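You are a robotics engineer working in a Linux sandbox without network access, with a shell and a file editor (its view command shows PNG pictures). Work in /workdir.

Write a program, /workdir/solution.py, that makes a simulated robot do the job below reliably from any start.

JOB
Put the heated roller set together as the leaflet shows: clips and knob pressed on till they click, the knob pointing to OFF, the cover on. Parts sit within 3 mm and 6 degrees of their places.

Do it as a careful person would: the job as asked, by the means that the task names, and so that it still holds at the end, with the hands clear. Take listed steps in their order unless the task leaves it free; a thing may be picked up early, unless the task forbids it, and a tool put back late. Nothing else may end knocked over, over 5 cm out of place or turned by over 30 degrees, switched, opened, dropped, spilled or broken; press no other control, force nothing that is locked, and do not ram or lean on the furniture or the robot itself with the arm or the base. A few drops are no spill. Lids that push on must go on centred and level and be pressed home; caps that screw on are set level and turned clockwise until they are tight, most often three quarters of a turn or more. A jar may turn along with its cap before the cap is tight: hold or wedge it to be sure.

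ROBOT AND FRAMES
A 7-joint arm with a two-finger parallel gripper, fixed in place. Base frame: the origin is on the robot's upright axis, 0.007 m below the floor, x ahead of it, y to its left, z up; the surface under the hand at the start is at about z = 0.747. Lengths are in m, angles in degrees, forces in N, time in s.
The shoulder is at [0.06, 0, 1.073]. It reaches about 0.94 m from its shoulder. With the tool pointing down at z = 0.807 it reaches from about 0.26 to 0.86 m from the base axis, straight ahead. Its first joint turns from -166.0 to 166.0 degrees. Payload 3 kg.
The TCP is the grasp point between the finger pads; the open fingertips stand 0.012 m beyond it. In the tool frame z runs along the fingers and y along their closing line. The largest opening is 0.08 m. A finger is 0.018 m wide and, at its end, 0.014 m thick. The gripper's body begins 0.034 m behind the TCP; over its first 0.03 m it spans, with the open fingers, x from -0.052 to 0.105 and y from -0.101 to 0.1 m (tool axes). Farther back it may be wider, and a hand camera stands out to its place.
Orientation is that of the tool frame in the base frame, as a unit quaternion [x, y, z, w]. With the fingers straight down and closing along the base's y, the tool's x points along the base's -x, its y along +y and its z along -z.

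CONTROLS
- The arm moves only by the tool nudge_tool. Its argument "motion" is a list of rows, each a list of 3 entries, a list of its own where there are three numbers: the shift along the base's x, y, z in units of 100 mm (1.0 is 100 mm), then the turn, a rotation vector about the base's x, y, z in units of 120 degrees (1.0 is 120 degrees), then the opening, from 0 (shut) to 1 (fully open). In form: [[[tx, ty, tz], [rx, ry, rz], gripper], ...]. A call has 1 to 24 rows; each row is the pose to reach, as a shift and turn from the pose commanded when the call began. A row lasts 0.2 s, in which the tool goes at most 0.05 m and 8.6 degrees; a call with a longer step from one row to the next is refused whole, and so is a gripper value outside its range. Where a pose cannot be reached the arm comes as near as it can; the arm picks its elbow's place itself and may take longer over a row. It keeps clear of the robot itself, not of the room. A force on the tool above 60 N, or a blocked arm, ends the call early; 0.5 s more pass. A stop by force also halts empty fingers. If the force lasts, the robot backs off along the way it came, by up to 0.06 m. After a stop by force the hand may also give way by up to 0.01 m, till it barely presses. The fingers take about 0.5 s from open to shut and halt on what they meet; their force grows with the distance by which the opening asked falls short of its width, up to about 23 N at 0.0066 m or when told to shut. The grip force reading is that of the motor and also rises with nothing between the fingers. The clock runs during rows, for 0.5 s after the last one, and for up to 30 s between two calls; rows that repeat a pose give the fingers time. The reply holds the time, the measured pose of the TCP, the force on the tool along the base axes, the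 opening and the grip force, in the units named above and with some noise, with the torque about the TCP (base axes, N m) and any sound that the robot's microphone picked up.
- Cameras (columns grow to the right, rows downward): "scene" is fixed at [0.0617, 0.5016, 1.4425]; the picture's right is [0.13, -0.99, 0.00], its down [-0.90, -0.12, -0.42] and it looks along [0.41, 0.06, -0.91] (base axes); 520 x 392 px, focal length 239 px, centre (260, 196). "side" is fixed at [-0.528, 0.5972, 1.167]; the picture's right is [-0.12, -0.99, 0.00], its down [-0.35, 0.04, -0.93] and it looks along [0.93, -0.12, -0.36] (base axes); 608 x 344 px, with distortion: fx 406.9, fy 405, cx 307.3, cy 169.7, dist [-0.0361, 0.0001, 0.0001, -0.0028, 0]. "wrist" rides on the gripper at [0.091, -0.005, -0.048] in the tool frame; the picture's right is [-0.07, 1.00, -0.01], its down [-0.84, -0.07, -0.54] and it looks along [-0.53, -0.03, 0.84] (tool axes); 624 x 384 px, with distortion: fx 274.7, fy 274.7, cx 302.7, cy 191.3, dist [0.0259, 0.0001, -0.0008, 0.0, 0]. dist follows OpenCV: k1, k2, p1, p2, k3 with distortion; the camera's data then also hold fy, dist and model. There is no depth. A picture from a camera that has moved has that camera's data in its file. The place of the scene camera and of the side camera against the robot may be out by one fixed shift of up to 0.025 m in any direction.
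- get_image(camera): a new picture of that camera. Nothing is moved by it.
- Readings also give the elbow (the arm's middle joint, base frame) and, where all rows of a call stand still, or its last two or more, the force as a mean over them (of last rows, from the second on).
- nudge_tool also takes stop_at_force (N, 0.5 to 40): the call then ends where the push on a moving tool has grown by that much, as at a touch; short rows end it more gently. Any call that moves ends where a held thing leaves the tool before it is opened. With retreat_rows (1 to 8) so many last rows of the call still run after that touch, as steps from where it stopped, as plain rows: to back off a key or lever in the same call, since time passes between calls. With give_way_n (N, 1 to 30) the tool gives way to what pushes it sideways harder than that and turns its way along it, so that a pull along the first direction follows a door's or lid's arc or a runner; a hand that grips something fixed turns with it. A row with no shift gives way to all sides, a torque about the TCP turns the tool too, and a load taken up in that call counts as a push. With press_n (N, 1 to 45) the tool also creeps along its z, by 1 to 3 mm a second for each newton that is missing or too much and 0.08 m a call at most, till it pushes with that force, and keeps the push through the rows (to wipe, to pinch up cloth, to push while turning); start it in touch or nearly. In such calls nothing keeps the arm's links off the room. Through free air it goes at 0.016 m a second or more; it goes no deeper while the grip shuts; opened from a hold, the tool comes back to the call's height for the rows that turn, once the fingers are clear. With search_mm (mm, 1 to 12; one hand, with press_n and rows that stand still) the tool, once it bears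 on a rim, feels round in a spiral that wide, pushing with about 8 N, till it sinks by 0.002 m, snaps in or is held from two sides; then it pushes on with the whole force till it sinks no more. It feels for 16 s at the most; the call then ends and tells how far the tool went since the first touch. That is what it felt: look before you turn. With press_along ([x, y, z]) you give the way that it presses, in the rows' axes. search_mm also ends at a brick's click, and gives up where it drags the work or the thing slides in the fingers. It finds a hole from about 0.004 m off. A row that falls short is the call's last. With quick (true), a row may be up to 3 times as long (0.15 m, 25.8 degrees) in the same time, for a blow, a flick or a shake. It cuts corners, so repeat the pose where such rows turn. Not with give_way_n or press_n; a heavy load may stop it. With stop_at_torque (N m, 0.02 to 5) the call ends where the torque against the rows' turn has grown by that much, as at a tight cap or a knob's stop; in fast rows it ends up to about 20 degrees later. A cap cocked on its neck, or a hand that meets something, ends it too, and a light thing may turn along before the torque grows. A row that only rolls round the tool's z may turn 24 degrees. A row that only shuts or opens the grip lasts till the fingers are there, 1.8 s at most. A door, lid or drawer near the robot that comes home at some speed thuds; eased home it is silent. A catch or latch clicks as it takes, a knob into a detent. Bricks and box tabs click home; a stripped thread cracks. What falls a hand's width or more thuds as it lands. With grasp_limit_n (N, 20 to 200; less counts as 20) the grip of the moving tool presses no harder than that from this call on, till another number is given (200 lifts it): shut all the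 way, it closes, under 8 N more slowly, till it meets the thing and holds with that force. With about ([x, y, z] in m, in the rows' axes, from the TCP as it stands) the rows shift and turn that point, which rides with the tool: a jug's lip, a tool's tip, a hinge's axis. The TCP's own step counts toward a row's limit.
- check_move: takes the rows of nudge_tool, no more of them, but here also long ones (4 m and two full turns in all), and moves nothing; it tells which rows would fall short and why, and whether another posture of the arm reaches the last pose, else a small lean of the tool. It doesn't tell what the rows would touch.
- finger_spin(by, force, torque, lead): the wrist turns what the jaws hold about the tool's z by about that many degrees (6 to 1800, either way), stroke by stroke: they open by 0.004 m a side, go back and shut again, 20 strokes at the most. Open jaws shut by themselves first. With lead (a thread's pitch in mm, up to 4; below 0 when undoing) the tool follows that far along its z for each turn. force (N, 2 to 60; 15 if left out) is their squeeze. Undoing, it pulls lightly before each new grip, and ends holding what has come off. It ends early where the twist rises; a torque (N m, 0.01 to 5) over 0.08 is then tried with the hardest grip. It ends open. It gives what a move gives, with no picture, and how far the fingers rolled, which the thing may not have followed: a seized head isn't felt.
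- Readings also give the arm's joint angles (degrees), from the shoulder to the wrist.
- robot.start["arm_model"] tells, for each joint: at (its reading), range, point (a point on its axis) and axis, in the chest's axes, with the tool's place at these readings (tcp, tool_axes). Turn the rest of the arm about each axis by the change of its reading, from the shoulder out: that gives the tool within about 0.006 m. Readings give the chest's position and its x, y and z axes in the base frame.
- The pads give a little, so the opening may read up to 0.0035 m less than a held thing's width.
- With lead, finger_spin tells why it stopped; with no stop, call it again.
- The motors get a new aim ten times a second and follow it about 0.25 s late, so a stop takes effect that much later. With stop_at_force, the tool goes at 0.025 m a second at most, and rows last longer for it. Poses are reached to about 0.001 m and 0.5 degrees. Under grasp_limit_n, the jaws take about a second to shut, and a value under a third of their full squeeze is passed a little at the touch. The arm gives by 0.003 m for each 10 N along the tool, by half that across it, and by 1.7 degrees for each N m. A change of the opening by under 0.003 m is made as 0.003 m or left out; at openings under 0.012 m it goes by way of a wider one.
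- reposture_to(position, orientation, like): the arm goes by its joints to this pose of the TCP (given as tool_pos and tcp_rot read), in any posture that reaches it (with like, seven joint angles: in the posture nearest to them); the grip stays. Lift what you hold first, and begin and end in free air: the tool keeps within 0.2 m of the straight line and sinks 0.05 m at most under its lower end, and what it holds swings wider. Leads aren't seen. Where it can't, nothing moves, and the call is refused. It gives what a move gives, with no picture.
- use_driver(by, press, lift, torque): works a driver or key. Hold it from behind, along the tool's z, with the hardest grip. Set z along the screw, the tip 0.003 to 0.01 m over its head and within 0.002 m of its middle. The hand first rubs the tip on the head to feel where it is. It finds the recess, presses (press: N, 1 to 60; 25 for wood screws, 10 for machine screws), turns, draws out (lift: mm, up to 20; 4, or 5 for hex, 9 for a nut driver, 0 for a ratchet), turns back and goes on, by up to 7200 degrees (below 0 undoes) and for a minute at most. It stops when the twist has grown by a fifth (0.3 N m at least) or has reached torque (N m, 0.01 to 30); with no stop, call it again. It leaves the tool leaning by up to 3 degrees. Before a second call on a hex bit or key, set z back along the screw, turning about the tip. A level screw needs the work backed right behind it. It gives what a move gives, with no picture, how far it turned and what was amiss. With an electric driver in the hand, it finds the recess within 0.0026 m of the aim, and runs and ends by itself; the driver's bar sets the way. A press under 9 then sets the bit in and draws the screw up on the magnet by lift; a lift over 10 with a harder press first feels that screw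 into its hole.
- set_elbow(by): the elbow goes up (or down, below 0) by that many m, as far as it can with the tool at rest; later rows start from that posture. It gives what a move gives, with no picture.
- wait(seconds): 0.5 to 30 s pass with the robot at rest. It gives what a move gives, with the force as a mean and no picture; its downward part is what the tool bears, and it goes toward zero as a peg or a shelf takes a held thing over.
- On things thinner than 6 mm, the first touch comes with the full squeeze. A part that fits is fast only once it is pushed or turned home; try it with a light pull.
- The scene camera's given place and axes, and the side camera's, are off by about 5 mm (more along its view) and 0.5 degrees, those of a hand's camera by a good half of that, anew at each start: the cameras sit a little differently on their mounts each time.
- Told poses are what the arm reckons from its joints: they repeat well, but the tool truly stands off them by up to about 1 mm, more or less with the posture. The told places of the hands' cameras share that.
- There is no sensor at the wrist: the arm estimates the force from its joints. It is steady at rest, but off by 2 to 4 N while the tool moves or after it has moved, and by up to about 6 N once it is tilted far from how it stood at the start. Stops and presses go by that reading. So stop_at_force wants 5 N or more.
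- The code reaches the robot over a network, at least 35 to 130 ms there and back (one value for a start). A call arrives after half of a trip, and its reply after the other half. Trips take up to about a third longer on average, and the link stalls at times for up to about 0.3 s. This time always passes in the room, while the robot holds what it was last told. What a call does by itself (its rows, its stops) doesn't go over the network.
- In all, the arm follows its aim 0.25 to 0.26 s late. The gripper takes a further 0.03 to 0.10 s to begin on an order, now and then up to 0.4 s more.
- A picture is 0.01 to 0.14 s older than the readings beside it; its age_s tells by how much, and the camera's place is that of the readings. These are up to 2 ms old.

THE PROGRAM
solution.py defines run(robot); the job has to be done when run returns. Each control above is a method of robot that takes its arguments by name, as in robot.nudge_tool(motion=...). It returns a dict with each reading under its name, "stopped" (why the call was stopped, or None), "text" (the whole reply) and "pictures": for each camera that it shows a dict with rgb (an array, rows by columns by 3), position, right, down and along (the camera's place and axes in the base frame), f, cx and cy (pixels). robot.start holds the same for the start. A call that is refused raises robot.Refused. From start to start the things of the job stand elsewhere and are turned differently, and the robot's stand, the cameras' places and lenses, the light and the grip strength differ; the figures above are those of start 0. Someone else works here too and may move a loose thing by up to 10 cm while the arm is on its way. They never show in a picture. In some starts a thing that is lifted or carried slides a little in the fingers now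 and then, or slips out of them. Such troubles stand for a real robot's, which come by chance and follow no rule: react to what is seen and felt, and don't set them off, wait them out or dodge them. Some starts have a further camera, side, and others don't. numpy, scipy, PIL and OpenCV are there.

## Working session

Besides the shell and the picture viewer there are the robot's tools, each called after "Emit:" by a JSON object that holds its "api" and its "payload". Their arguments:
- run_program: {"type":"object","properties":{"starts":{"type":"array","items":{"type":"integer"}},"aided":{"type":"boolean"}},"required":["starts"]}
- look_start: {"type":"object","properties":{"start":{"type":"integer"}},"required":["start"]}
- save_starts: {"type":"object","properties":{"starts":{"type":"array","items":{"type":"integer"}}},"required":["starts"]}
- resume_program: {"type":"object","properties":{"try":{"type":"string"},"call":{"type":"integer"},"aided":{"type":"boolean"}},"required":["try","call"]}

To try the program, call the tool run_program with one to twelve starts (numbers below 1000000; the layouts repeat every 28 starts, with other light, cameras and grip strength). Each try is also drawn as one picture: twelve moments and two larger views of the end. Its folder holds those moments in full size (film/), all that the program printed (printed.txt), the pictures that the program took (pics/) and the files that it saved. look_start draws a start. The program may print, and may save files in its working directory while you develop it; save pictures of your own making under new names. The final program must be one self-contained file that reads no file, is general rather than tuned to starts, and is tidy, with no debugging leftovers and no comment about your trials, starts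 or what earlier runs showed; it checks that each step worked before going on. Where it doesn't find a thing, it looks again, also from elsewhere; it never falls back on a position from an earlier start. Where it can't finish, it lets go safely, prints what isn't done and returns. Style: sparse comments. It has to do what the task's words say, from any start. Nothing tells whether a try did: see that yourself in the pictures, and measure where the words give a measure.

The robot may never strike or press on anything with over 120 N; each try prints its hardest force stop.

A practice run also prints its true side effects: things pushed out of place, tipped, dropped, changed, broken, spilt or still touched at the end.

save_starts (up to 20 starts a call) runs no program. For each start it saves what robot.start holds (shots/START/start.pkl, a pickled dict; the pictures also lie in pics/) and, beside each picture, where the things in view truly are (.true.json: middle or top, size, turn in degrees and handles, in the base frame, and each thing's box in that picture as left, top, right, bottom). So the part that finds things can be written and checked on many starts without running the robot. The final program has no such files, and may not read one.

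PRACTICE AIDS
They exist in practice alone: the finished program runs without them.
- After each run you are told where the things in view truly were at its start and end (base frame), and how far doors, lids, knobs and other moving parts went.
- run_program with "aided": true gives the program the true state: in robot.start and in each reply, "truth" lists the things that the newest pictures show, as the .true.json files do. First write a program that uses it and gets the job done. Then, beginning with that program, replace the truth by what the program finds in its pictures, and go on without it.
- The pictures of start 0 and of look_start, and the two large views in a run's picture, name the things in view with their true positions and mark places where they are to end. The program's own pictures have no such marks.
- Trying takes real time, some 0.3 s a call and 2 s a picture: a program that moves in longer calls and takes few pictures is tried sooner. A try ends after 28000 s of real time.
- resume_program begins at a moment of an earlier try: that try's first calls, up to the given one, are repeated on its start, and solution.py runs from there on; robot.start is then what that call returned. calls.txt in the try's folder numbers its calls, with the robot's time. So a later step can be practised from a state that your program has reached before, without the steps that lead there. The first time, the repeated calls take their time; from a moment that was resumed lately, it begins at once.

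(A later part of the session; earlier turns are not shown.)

View /workdir/tmp/a.png

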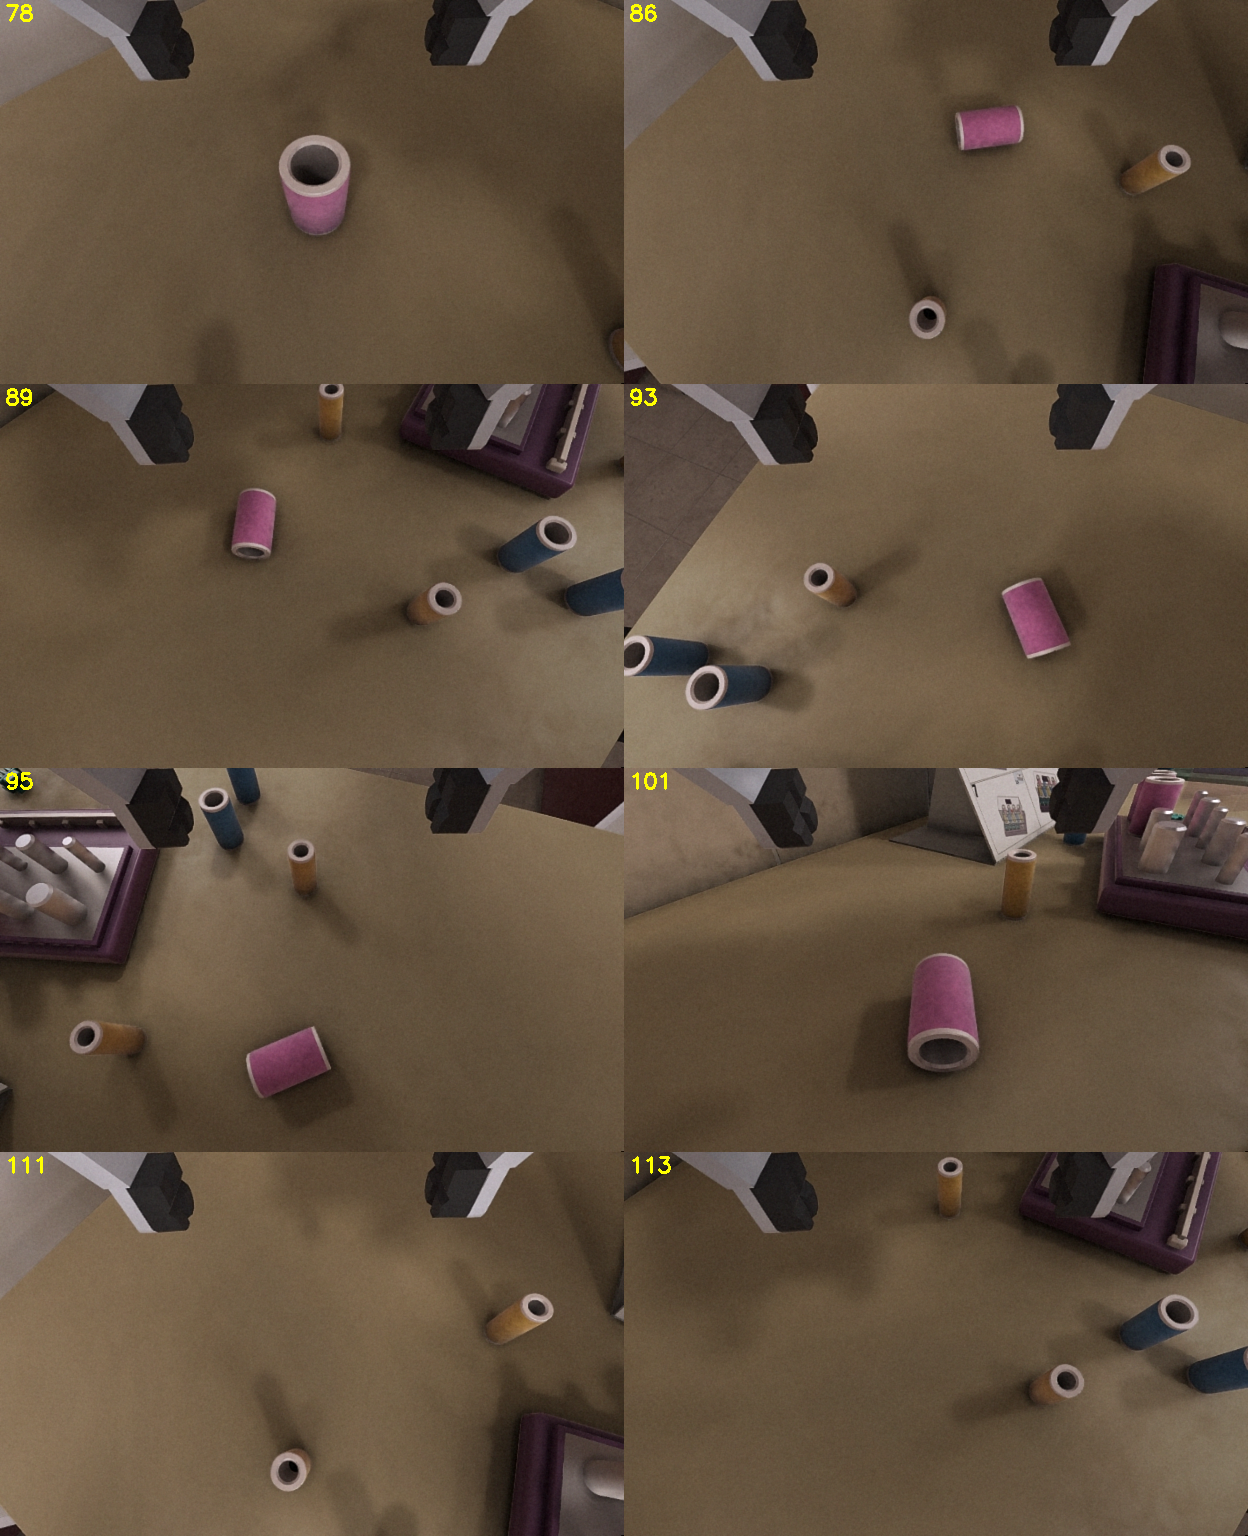

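```bash
cd /workdir && cp solution.py dev/final_024.py && cp -r dev/src dev/src_024 && cd dev && python chk.py - <<'E'
2000;491 556 773 -152;491 496 801;541 523 801;440 469 801;592 550 801;408 514 801;449 536 801;572 602 801;531 580 801;490 558 801;503 534 813 -152;428 598 781 -152;543 660 781 -152;504 640 781 -152;466 619 781 -151;376 569 774 -153
2001;544 295 788 138;572 199 816;530 237 816;446 313 816;488 274 816;477 358 816;580 266 816;614 236 816;511 328 816;546 297 816;528 277 828 -42;626 311 796 -42;594 339 796 -40;562 368 796 -42;658 282 796 -41;518 405 789 137
2010;555 396 771 79;490 326 798;548 352 798;522 485 798;511 432 798;539 310 798;566 438 798;557 395 798;501 379 798;574 481 798;531 401 809 -101;608 336 779 -102;624 416 779 79;616 376 779 79;600 296 779 79;633 471 772 80
2011;775 153 767 -70;850 93 794;759 194 794;796 247 794;832 145 794;744 235 794;814 195 794;803 70 794;789 111 794;773 152 794;799 160 805 110;727 100 774 110;713 139 774 -70;686 216 774 -70;699 177 774 -70;747 48 767 -71
2012;605 467 783 -145;612 410 810;640 494 810;567 380 810;701 473 810;676 520 810;568 443 810;604 469 810;656 441 810;532 419 810;619 447 821 -145;642 571 790 -145;575 524 790 34;541 500 790 -145;608 547 790 -145;496 466 784 -146
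2014;483 354 767 -46;575 330 794;512 320 794;463 447 794;538 369 794;542 290 794;500 409 794;481 352 794;450 384 794;420 415 794;500 371 805 -46;375 374 775 -46;403 345 775 134;432 315 775 134;460 285 775 134;501 246 768 -47
2019;515 482 775 -72;575 471 804;499 527 804;540 581 804;592 416 804;513 482 804;557 527 804;485 571 804;528 437 804;541 392 804;540 490 816 -73;448 470 783 -72;461 428 783 -73;422 553 783 108;435 511 783 108;481 372 776 -73
2021;588 111 775 -89;643 25 804;585 157 804;643 83 804;641 197 804;586 204 804;587 64 804;587 18 804;642 140 804;587 111 804;614 111 815 91;520 162 783 91;520 205 783 90;521 74 783 91;521 118 783 -91;524 15 776 -91
2022;544 378 785 150;448 376 812;542 321 812;589 294 812;495 348 812;545 381 812;583 358 812;622 335 812;507 402 812;469 424 812;532 357 823 149;583 430 792 -32;654 388 792 -30;547 451 792 -31;619 409 792 148;498 477 786 149
2023;570 459 789 -58;570 561 817;601 512 817;661 414 817;631 463 817;519 538 817;544 498 817;618 378 817;593 418 817;569 458 817;593 473 829 122;462 505 796 122;486 468 796 122;509 430 796 122;532 393 796 -58;565 343 789 -59
2027;543 375 770 -34;501 469 799;502 400 799;597 404 799;645 371 799;619 321 799;581 347 799;542 374 799;548 436 799;463 426 799;558 396 811 146;535 299 778 -33;426 372 778 146;499 323 778 146;462 348 778 145;586 267 771 -32
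E
cd /workdir && cat > solution.py <<'E'
import numpy as np
def show(tag, r):
    print(tag, 't', r['time'], 'p', r['tool_pos'], 'gap', r['finger_gap'], 'F', r['finger_force'], r.get('stopped'), r.get('heard'))
    for t in r.get('truth', []):
        if 'pink' in t['name'] and t['centre'][0] < 0.45:
            print('   ', np.round(t['centre'], 4), t['yaw'], t['tilt'])
def run(robot):
    show('start', robot.start)
    show('w', robot.get_image(camera='wrist'))
    show('lift', robot.nudge_tool(motion=[[[0, 0, 1.18 * (k + 1) / 6], [0, 0, 0], 0] for k in range(6)]))
    for k in range(10):
        show('s', robot.get_image(camera='scene'))
        robot.wait(seconds=0.5)
E
```

```text
2000 15 k0.984 roller xy0.9 z-1.2 t0 | cover xy0.6 z-1.1 a0 t0 | clip xy1.2 z-0.4 a1 t0 | knob xy1.1 z-0.2 a1 t0
2001 15 k0.972 roller xy1.1 z-0.9 t0 | cover xy1.2 z-0.6 a0 t0 | clip xy0.7 z-0.3 a2 t0 | knob xy0.4 z-0.2 a1 t0
2010 15 k0.929 roller xy1.2 z-0.6 t0 | cover xy0.5 z-0.8 a0 t0 | clip xy1.0 z+0.1 a1 t0 | knob xy1.2 z-0.1 a1 t0
2011 15 k0.931 roller xy1.6 z-0.7 t0 | cover xy1.8 z-0.9 a0 t0 | clip xy1.3 z-1.0 a0 t0 | knob xy0.8 z-1.1 a1 t0
2012 15 k0.933 roller xy1.2 z-0.7 t0 | cover xy0.2 z-1.0 a0 t0 | clip xy0.8 z-1.0 a1 t0 | knob xy0.3 z-0.1 a1 t0
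2014 15 k0.932 roller xy1.2 z-0.7 t0 | cover xy0.5 z-1.0 a0 t0 | clip xy1.1 z+0.0 a0 t0 | knob xy0.9 z-0.1 a1 t0
2019 15 k0.993 roller xy1.3 z-0.5 t0 | cover xy0.4 z-0.5 a1 t0 | clip xy1.4 z-0.5 a1 t0 | knob xy1.5 z-0.2 a1 t0
2021 15 k0.989 roller xy1.6 z-0.4 t0 | cover xy0.5 z-1.3 a0 t0 | clip xy0.9 z-0.5 a2 t0 | knob xy0.4 z-0.2 a2 t0
2022 15 k0.936 roller xy1.4 z-0.8 t0 | cover xy0.2 z-1.1 a1 t0 | clip xy1.1 z-1.0 a2 t0 | knob xy1.1 z-0.1 a1 t0
2023 15 k0.991 roller xy1.1 z-1.4 t0 | cover xy1.2 z-1.4 a0 t0 | clip xy1.1 z-1.5 a0 t0 | knob xy0.7 z-1.2 a1 t0
2027 15 k0.997 roller xy1.2 z-0.6 t0 | cover xy0.7 z-0.7 a0 t0 | clip xy0.6 z-0.5 a1 t0 | knob xy0.5 z-0.2 a2 t0
```

Emit:
{"api": "resume_program", "payload": {"try": "024_start2017", "call": 86, "aided": true}}

```text
start 2017: the program crashed; ended at 166 s after 1 calls; force stops 0; side effects: wr large1 is still touched; picture: runs/025_start2017/film.png
truly, at the start (base frame, m): plum roller base middle [0.428, 0.421, 0.776], turned -33.0 degrees; pink set roller middle [0.412, 0.759, 0.768], turned 25.0 degrees; blue set roller middle [0.174, 0.425, 0.768], turned -64.0 degrees; pink set roller middle [0.469, 0.571, 0.768], turned -16.0 degrees; pink set roller middle [0.222, 0.727, 0.768], turned 117.0 degrees; yellow set roller middle [0.175, 0.574, 0.768], turned 102.0 degrees; blue set roller middle [0.564, 0.486, 0.768], turned -16.0 degrees; yellow set roller middle [0.314, 0.314, 0.768], turned 152.0 degrees; blue set roller middle [0.219, 0.476, 0.768], turned -164.0 degrees; yellow set roller middle [0.389, 0.636, 0.768], turned 178.0 degrees; clear roller cover middle [0.736, 0.002, 0.786], turned -85.0 degrees; teal claw clip middle [0.438, 0.226, 0.748], turned -148.0 degrees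; teal claw clip middle [0.556, 0.063, 0.748], turned -129.0 degrees; teal claw clip middle [0.468, 0.119, 0.748], turned -100.0 degrees; teal claw clip middle [0.602, 0.301, 0.748], turned -152.0 degrees; cream heat knob middle [0.267, 0.302, 0.746], turned -120.0 degrees
truly, at the end (base frame, m): plum roller base middle [0.428, 0.421, 0.776], turned -33.0 degrees; pink set roller middle [0.479, 0.448, 0.803], turned 82.0 degrees; blue set roller middle [0.174, 0.425, 0.768], turned -64.0 degrees; pink set roller middle [0.525, 0.418, 0.803], turned -34.0 degrees; pink set roller middle [0.269, 0.722, 0.756], turned 83.0 degrees; yellow set roller middle [0.175, 0.574, 0.768], turned 102.0 degrees; blue set roller middle [0.564, 0.486, 0.768], turned -16.0 degrees; yellow set roller middle [0.314, 0.314, 0.768], turned 152.0 degrees; blue set roller middle [0.219, 0.476, 0.768], turned -164.0 degrees; yellow set roller middle [0.389, 0.636, 0.768], turned 178.0 degrees; clear roller cover middle [0.736, 0.002, 0.786], turned -85.0 degrees; teal claw clip middle [0.438, 0.226, 0.748], turned -148.0 degrees; teal claw clip middle [0.556, 0.063, 0.748], turned -129.0 degrees; teal claw clip middle [0.468, 0.119, 0.748], turned -100.0 degrees; teal claw clip middle [0.602, 0.301, 0.748], turned -152.0 degrees; cream heat knob middle [0.267, 0.302, 0.746], turned -120.0 degrees
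start t 165.5 p [0.257, 0.7227, 0.7562] gap 0.0351 F 32.0 None None
    [0.269 0.722 0.756] 83.0 90
Traceback (most recent call last):
  File "solution.py", line 9, in run
    show('w', robot.get_image(camera='wrist'))
    ~~~~^^^^^^^^^^^^^^^^^^^^^^^^^^^^^^^^^^^^^^
  File "solution.py", line 3, in show
    print(tag, 't', r['time'], 'p', r['tool_pos'], 'gap', r['finger_gap'], 'F', r['finger_force'], r.get('stopped'), r.get('heard'))
                    ~^^^^^^^^
KeyError: 'time'
```

```bash
cd /workdir && cp dev/final_024.py solution.py && cmp solution.py runs/024_start2000/solution.py && echo restored; ls -t runs | head -2
```

```text
restored
025_start2017
024_start2012
```

```bash
cd /workdir && cat > solution.py <<'E'
import numpy as np
def show(tag, r):
    if 'time' in r:
        print(tag, 't', r['time'], 'p', r['tool_pos'], 'gap', r['finger_gap'], 'F', r['finger_force'], r.get('stopped'), r.get('heard'))
    else:
        for t in r.get('truth', []):
            if 'pink' in t['name'] and abs(t['centre'][2] - 0.803) > 0.002:
                print('   ', np.round(t['centre'], 4), t['yaw'], t['tilt'])
def run(robot):
    show('lift', robot.nudge_tool(motion=[[[0, 0, 1.18 * (k + 1) / 6], [0, 0, 0], 0] for k in range(6)]))
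    for k in range(12):
        show('s', robot.get_image(camera='scene'))
        robot.wait(seconds=0.5)
E
```

```text
(no output)
```

Emit:
{"api": "resume_program", "payload": {"try": "024_start2017", "call": 86, "aided": true}}

```text
start 2017: the program ran to its end; ended at 181 s after 25 calls; force stops 0; side effects: none; picture: runs/026_start2017/film.png
truly, at the start (base frame, m): plum roller base middle [0.428, 0.421, 0.776], turned -33.0 degrees; pink set roller middle [0.412, 0.759, 0.768], turned 25.0 degrees; blue set roller middle [0.174, 0.425, 0.768], turned -64.0 degrees; pink set roller middle [0.469, 0.571, 0.768], turned -16.0 degrees; pink set roller middle [0.222, 0.727, 0.768], turned 117.0 degrees; yellow set roller middle [0.175, 0.574, 0.768], turned 102.0 degrees; blue set roller middle [0.564, 0.486, 0.768], turned -16.0 degrees; yellow set roller middle [0.314, 0.314, 0.768], turned 152.0 degrees; blue set roller middle [0.219, 0.476, 0.768], turned -164.0 degrees; yellow set roller middle [0.389, 0.636, 0.768], turned 178.0 degrees; clear roller cover middle [0.736, 0.002, 0.786], turned -85.0 degrees; teal claw clip middle [0.438, 0.226, 0.748], turned -148.0 degrees; teal claw clip middle [0.556, 0.063, 0.748], turned -129.0 degrees; teal claw clip middle [0.468, 0.119, 0.748], turned -100.0 degrees; teal claw clip middle [0.602, 0.301, 0.748], turned -152.0 degrees; cream heat knob middle [0.267, 0.302, 0.746], turned -120.0 degrees
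truly, at the end (base frame, m): plum roller base middle [0.428, 0.421, 0.776], turned -33.0 degrees; pink set roller middle [0.479, 0.448, 0.803], turned 82.0 degrees; blue set roller middle [0.174, 0.425, 0.768], turned -64.0 degrees; pink set roller middle [0.525, 0.418, 0.803], turned -34.0 degrees; pink set roller middle [0.164, 0.66, 0.756], turned 60.0 degrees; yellow set roller middle [0.175, 0.574, 0.768], turned 102.0 degrees; blue set roller middle [0.564, 0.486, 0.768], turned -16.0 degrees; yellow set roller middle [0.314, 0.314, 0.768], turned 152.0 degrees; blue set roller middle [0.219, 0.476, 0.768], turned -164.0 degrees; yellow set roller middle [0.389, 0.636, 0.768], turned 178.0 degrees; clear roller cover middle [0.736, 0.002, 0.786], turned -85.0 degrees; teal claw clip middle [0.438, 0.226, 0.748], turned -148.0 degrees; teal claw clip middle [0.556, 0.063, 0.748], turned -129.0 degrees; teal claw clip middle [0.468, 0.119, 0.748], turned -100.0 degrees; teal claw clip middle [0.602, 0.301, 0.748], turned -152.0 degrees; cream heat knob middle [0.267, 0.302, 0.746], turned -120.0 degrees
lift t 167.3 p [0.2567, 0.7224, 0.8735] gap 0.0 F 25.7 stopped in row 6: the held thing left the tool; the commanded pose is now the measured one None
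    [0.192 0.71  0.756] -120.0 90
    [0.167 0.666 0.756] 60.0 90
    [0.164 0.66  0.756] 60.0 90
    [0.164 0.66  0.756] 60.0 90
    [0.164 0.66  0.756] 60.0 90
    [0.164 0.66  0.756] 60.0 90
    [0.164 0.66  0.756] 60.0 90
    [0.164 0.66  0.756] 60.0 90
    [0.164 0.66  0.756] 60.0 90
    [0.164 0.66  0.756] 60.0 90
    [0.164 0.66  0.756] 60.0 90
    [0.164 0.66  0.756] 60.0 90
```

```bash
cd /workdir && cp solution.py dev/probe_roll.py && cp dev/final_024.py solution.py && echo restored
```

```text
restored
```

```bash
cd /workdir && python -c "
import cv2,glob,numpy as np
ims=[]
for d in sorted(glob.glob('runs/024_*')):
    f=sorted(glob.glob(d+'/film/*'))[0]
    im=cv2.imread(d+'/pics/000_scene.png')
    g=cv2.cvtColor(im,cv2.COLOR_BGR2GRAY).astype(np.float32)
    e=cv2.GaussianBlur(np.abs(cv2.Laplacian(cv2.GaussianBlur(g,(0,0),0.8),cv2.CV_32F)),(0,0),22)
    e[220:]=0
    y,x=np.unravel_index(e.argmax(),e.shape)
    c=cv2.getRectSubPix(im,(140,110),(float(x),float(y)))
    c=cv2.resize(c,None,fx=3,fy=3,interpolation=cv2.INTER_CUBIC); cv2.putText(c,d[-4:],(5,20),0,.7,(0,255,255),2); ims.append(c)
cv2.imwrite('tmp/a.png',np.vstack([np.hstack(ims[k:k+4]) for k in range(0,12,4)]))
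"; cmp solution.py runs/024_start2012/solution.py && echo same; grep -h Setback runs/024_*/printed.txt | sort | uniq -c
```

```text
same
      1 Setback with the blue roller: a part slipped out of the fingers.
      1 Setback with the blue roller: the part is not where it was.
      1 Setback with the clip: a part slipped out of the fingers.
      1 Setback with the clip: the part could not be gripped.
      9 Setback with the clip: the part is not where it was.
      2 Setback with the knob: the part is not where it was.
      2 Setback with the pink roller: a part slipped out of the fingers.
      1 Setback with the pink roller: the part could not be gripped.
      2 Setback with the yellow roller: a part slipped out of the fingers.
      2 Setback with the yellow roller: the part is not where it was.
```

View /workdir/tmp/a.png

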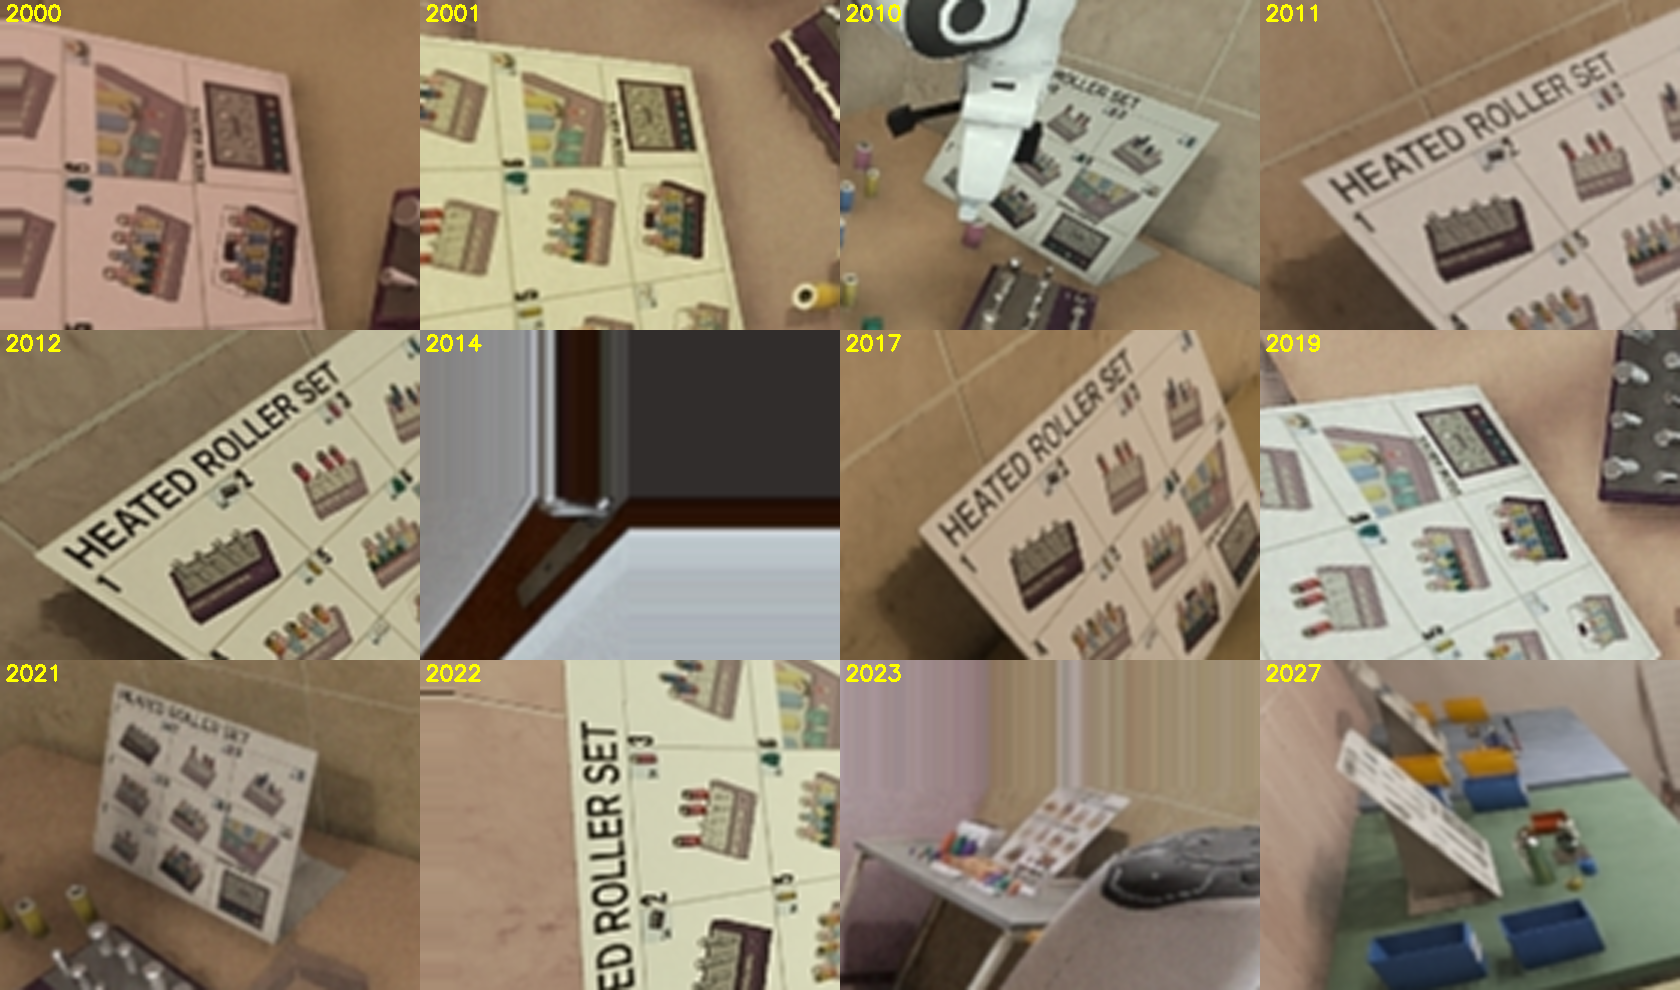

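View /workdir/runs/024_start2012/film.png

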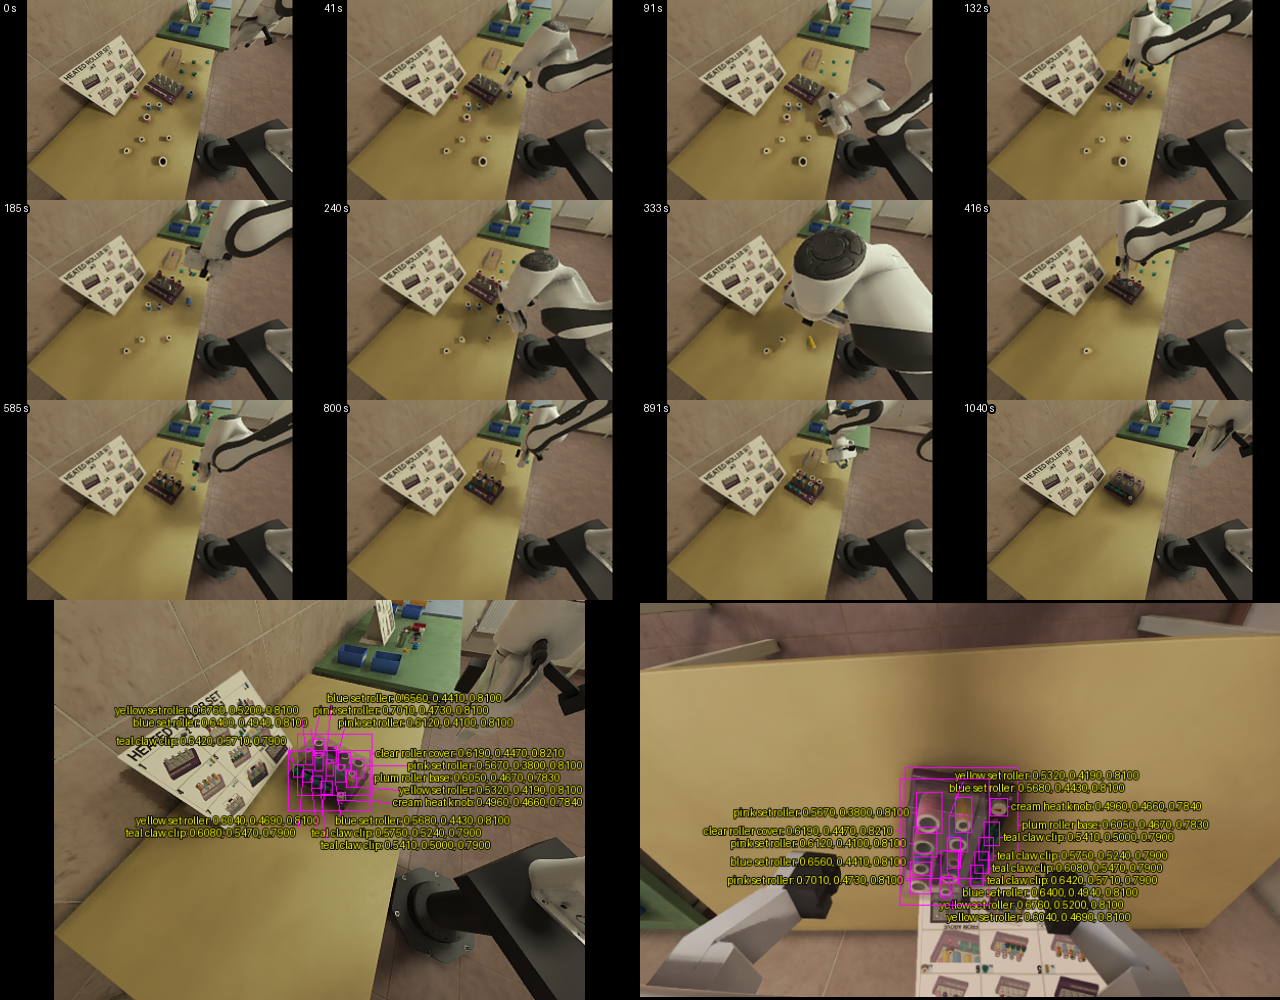

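```bash
cd /workdir && cmp solution.py runs/024_start2012/solution.py && echo "same as tested" && python -m py_compile solution.py && echo compiles; grep -c "open(\|pickle\|truth\|notes" solution.py; tail -qn1 runs/024_*/printed.txt | sort | uniq -c
```

```text
same as tested
compiles
0
      1 Stopped because no pink roller was found. Not put on: 1 x pink roller, 3 x blue roller, 3 x yellow roller, 4 x clip, 1 x knob, 1 x cover.
     11 The roller set is put together.
```

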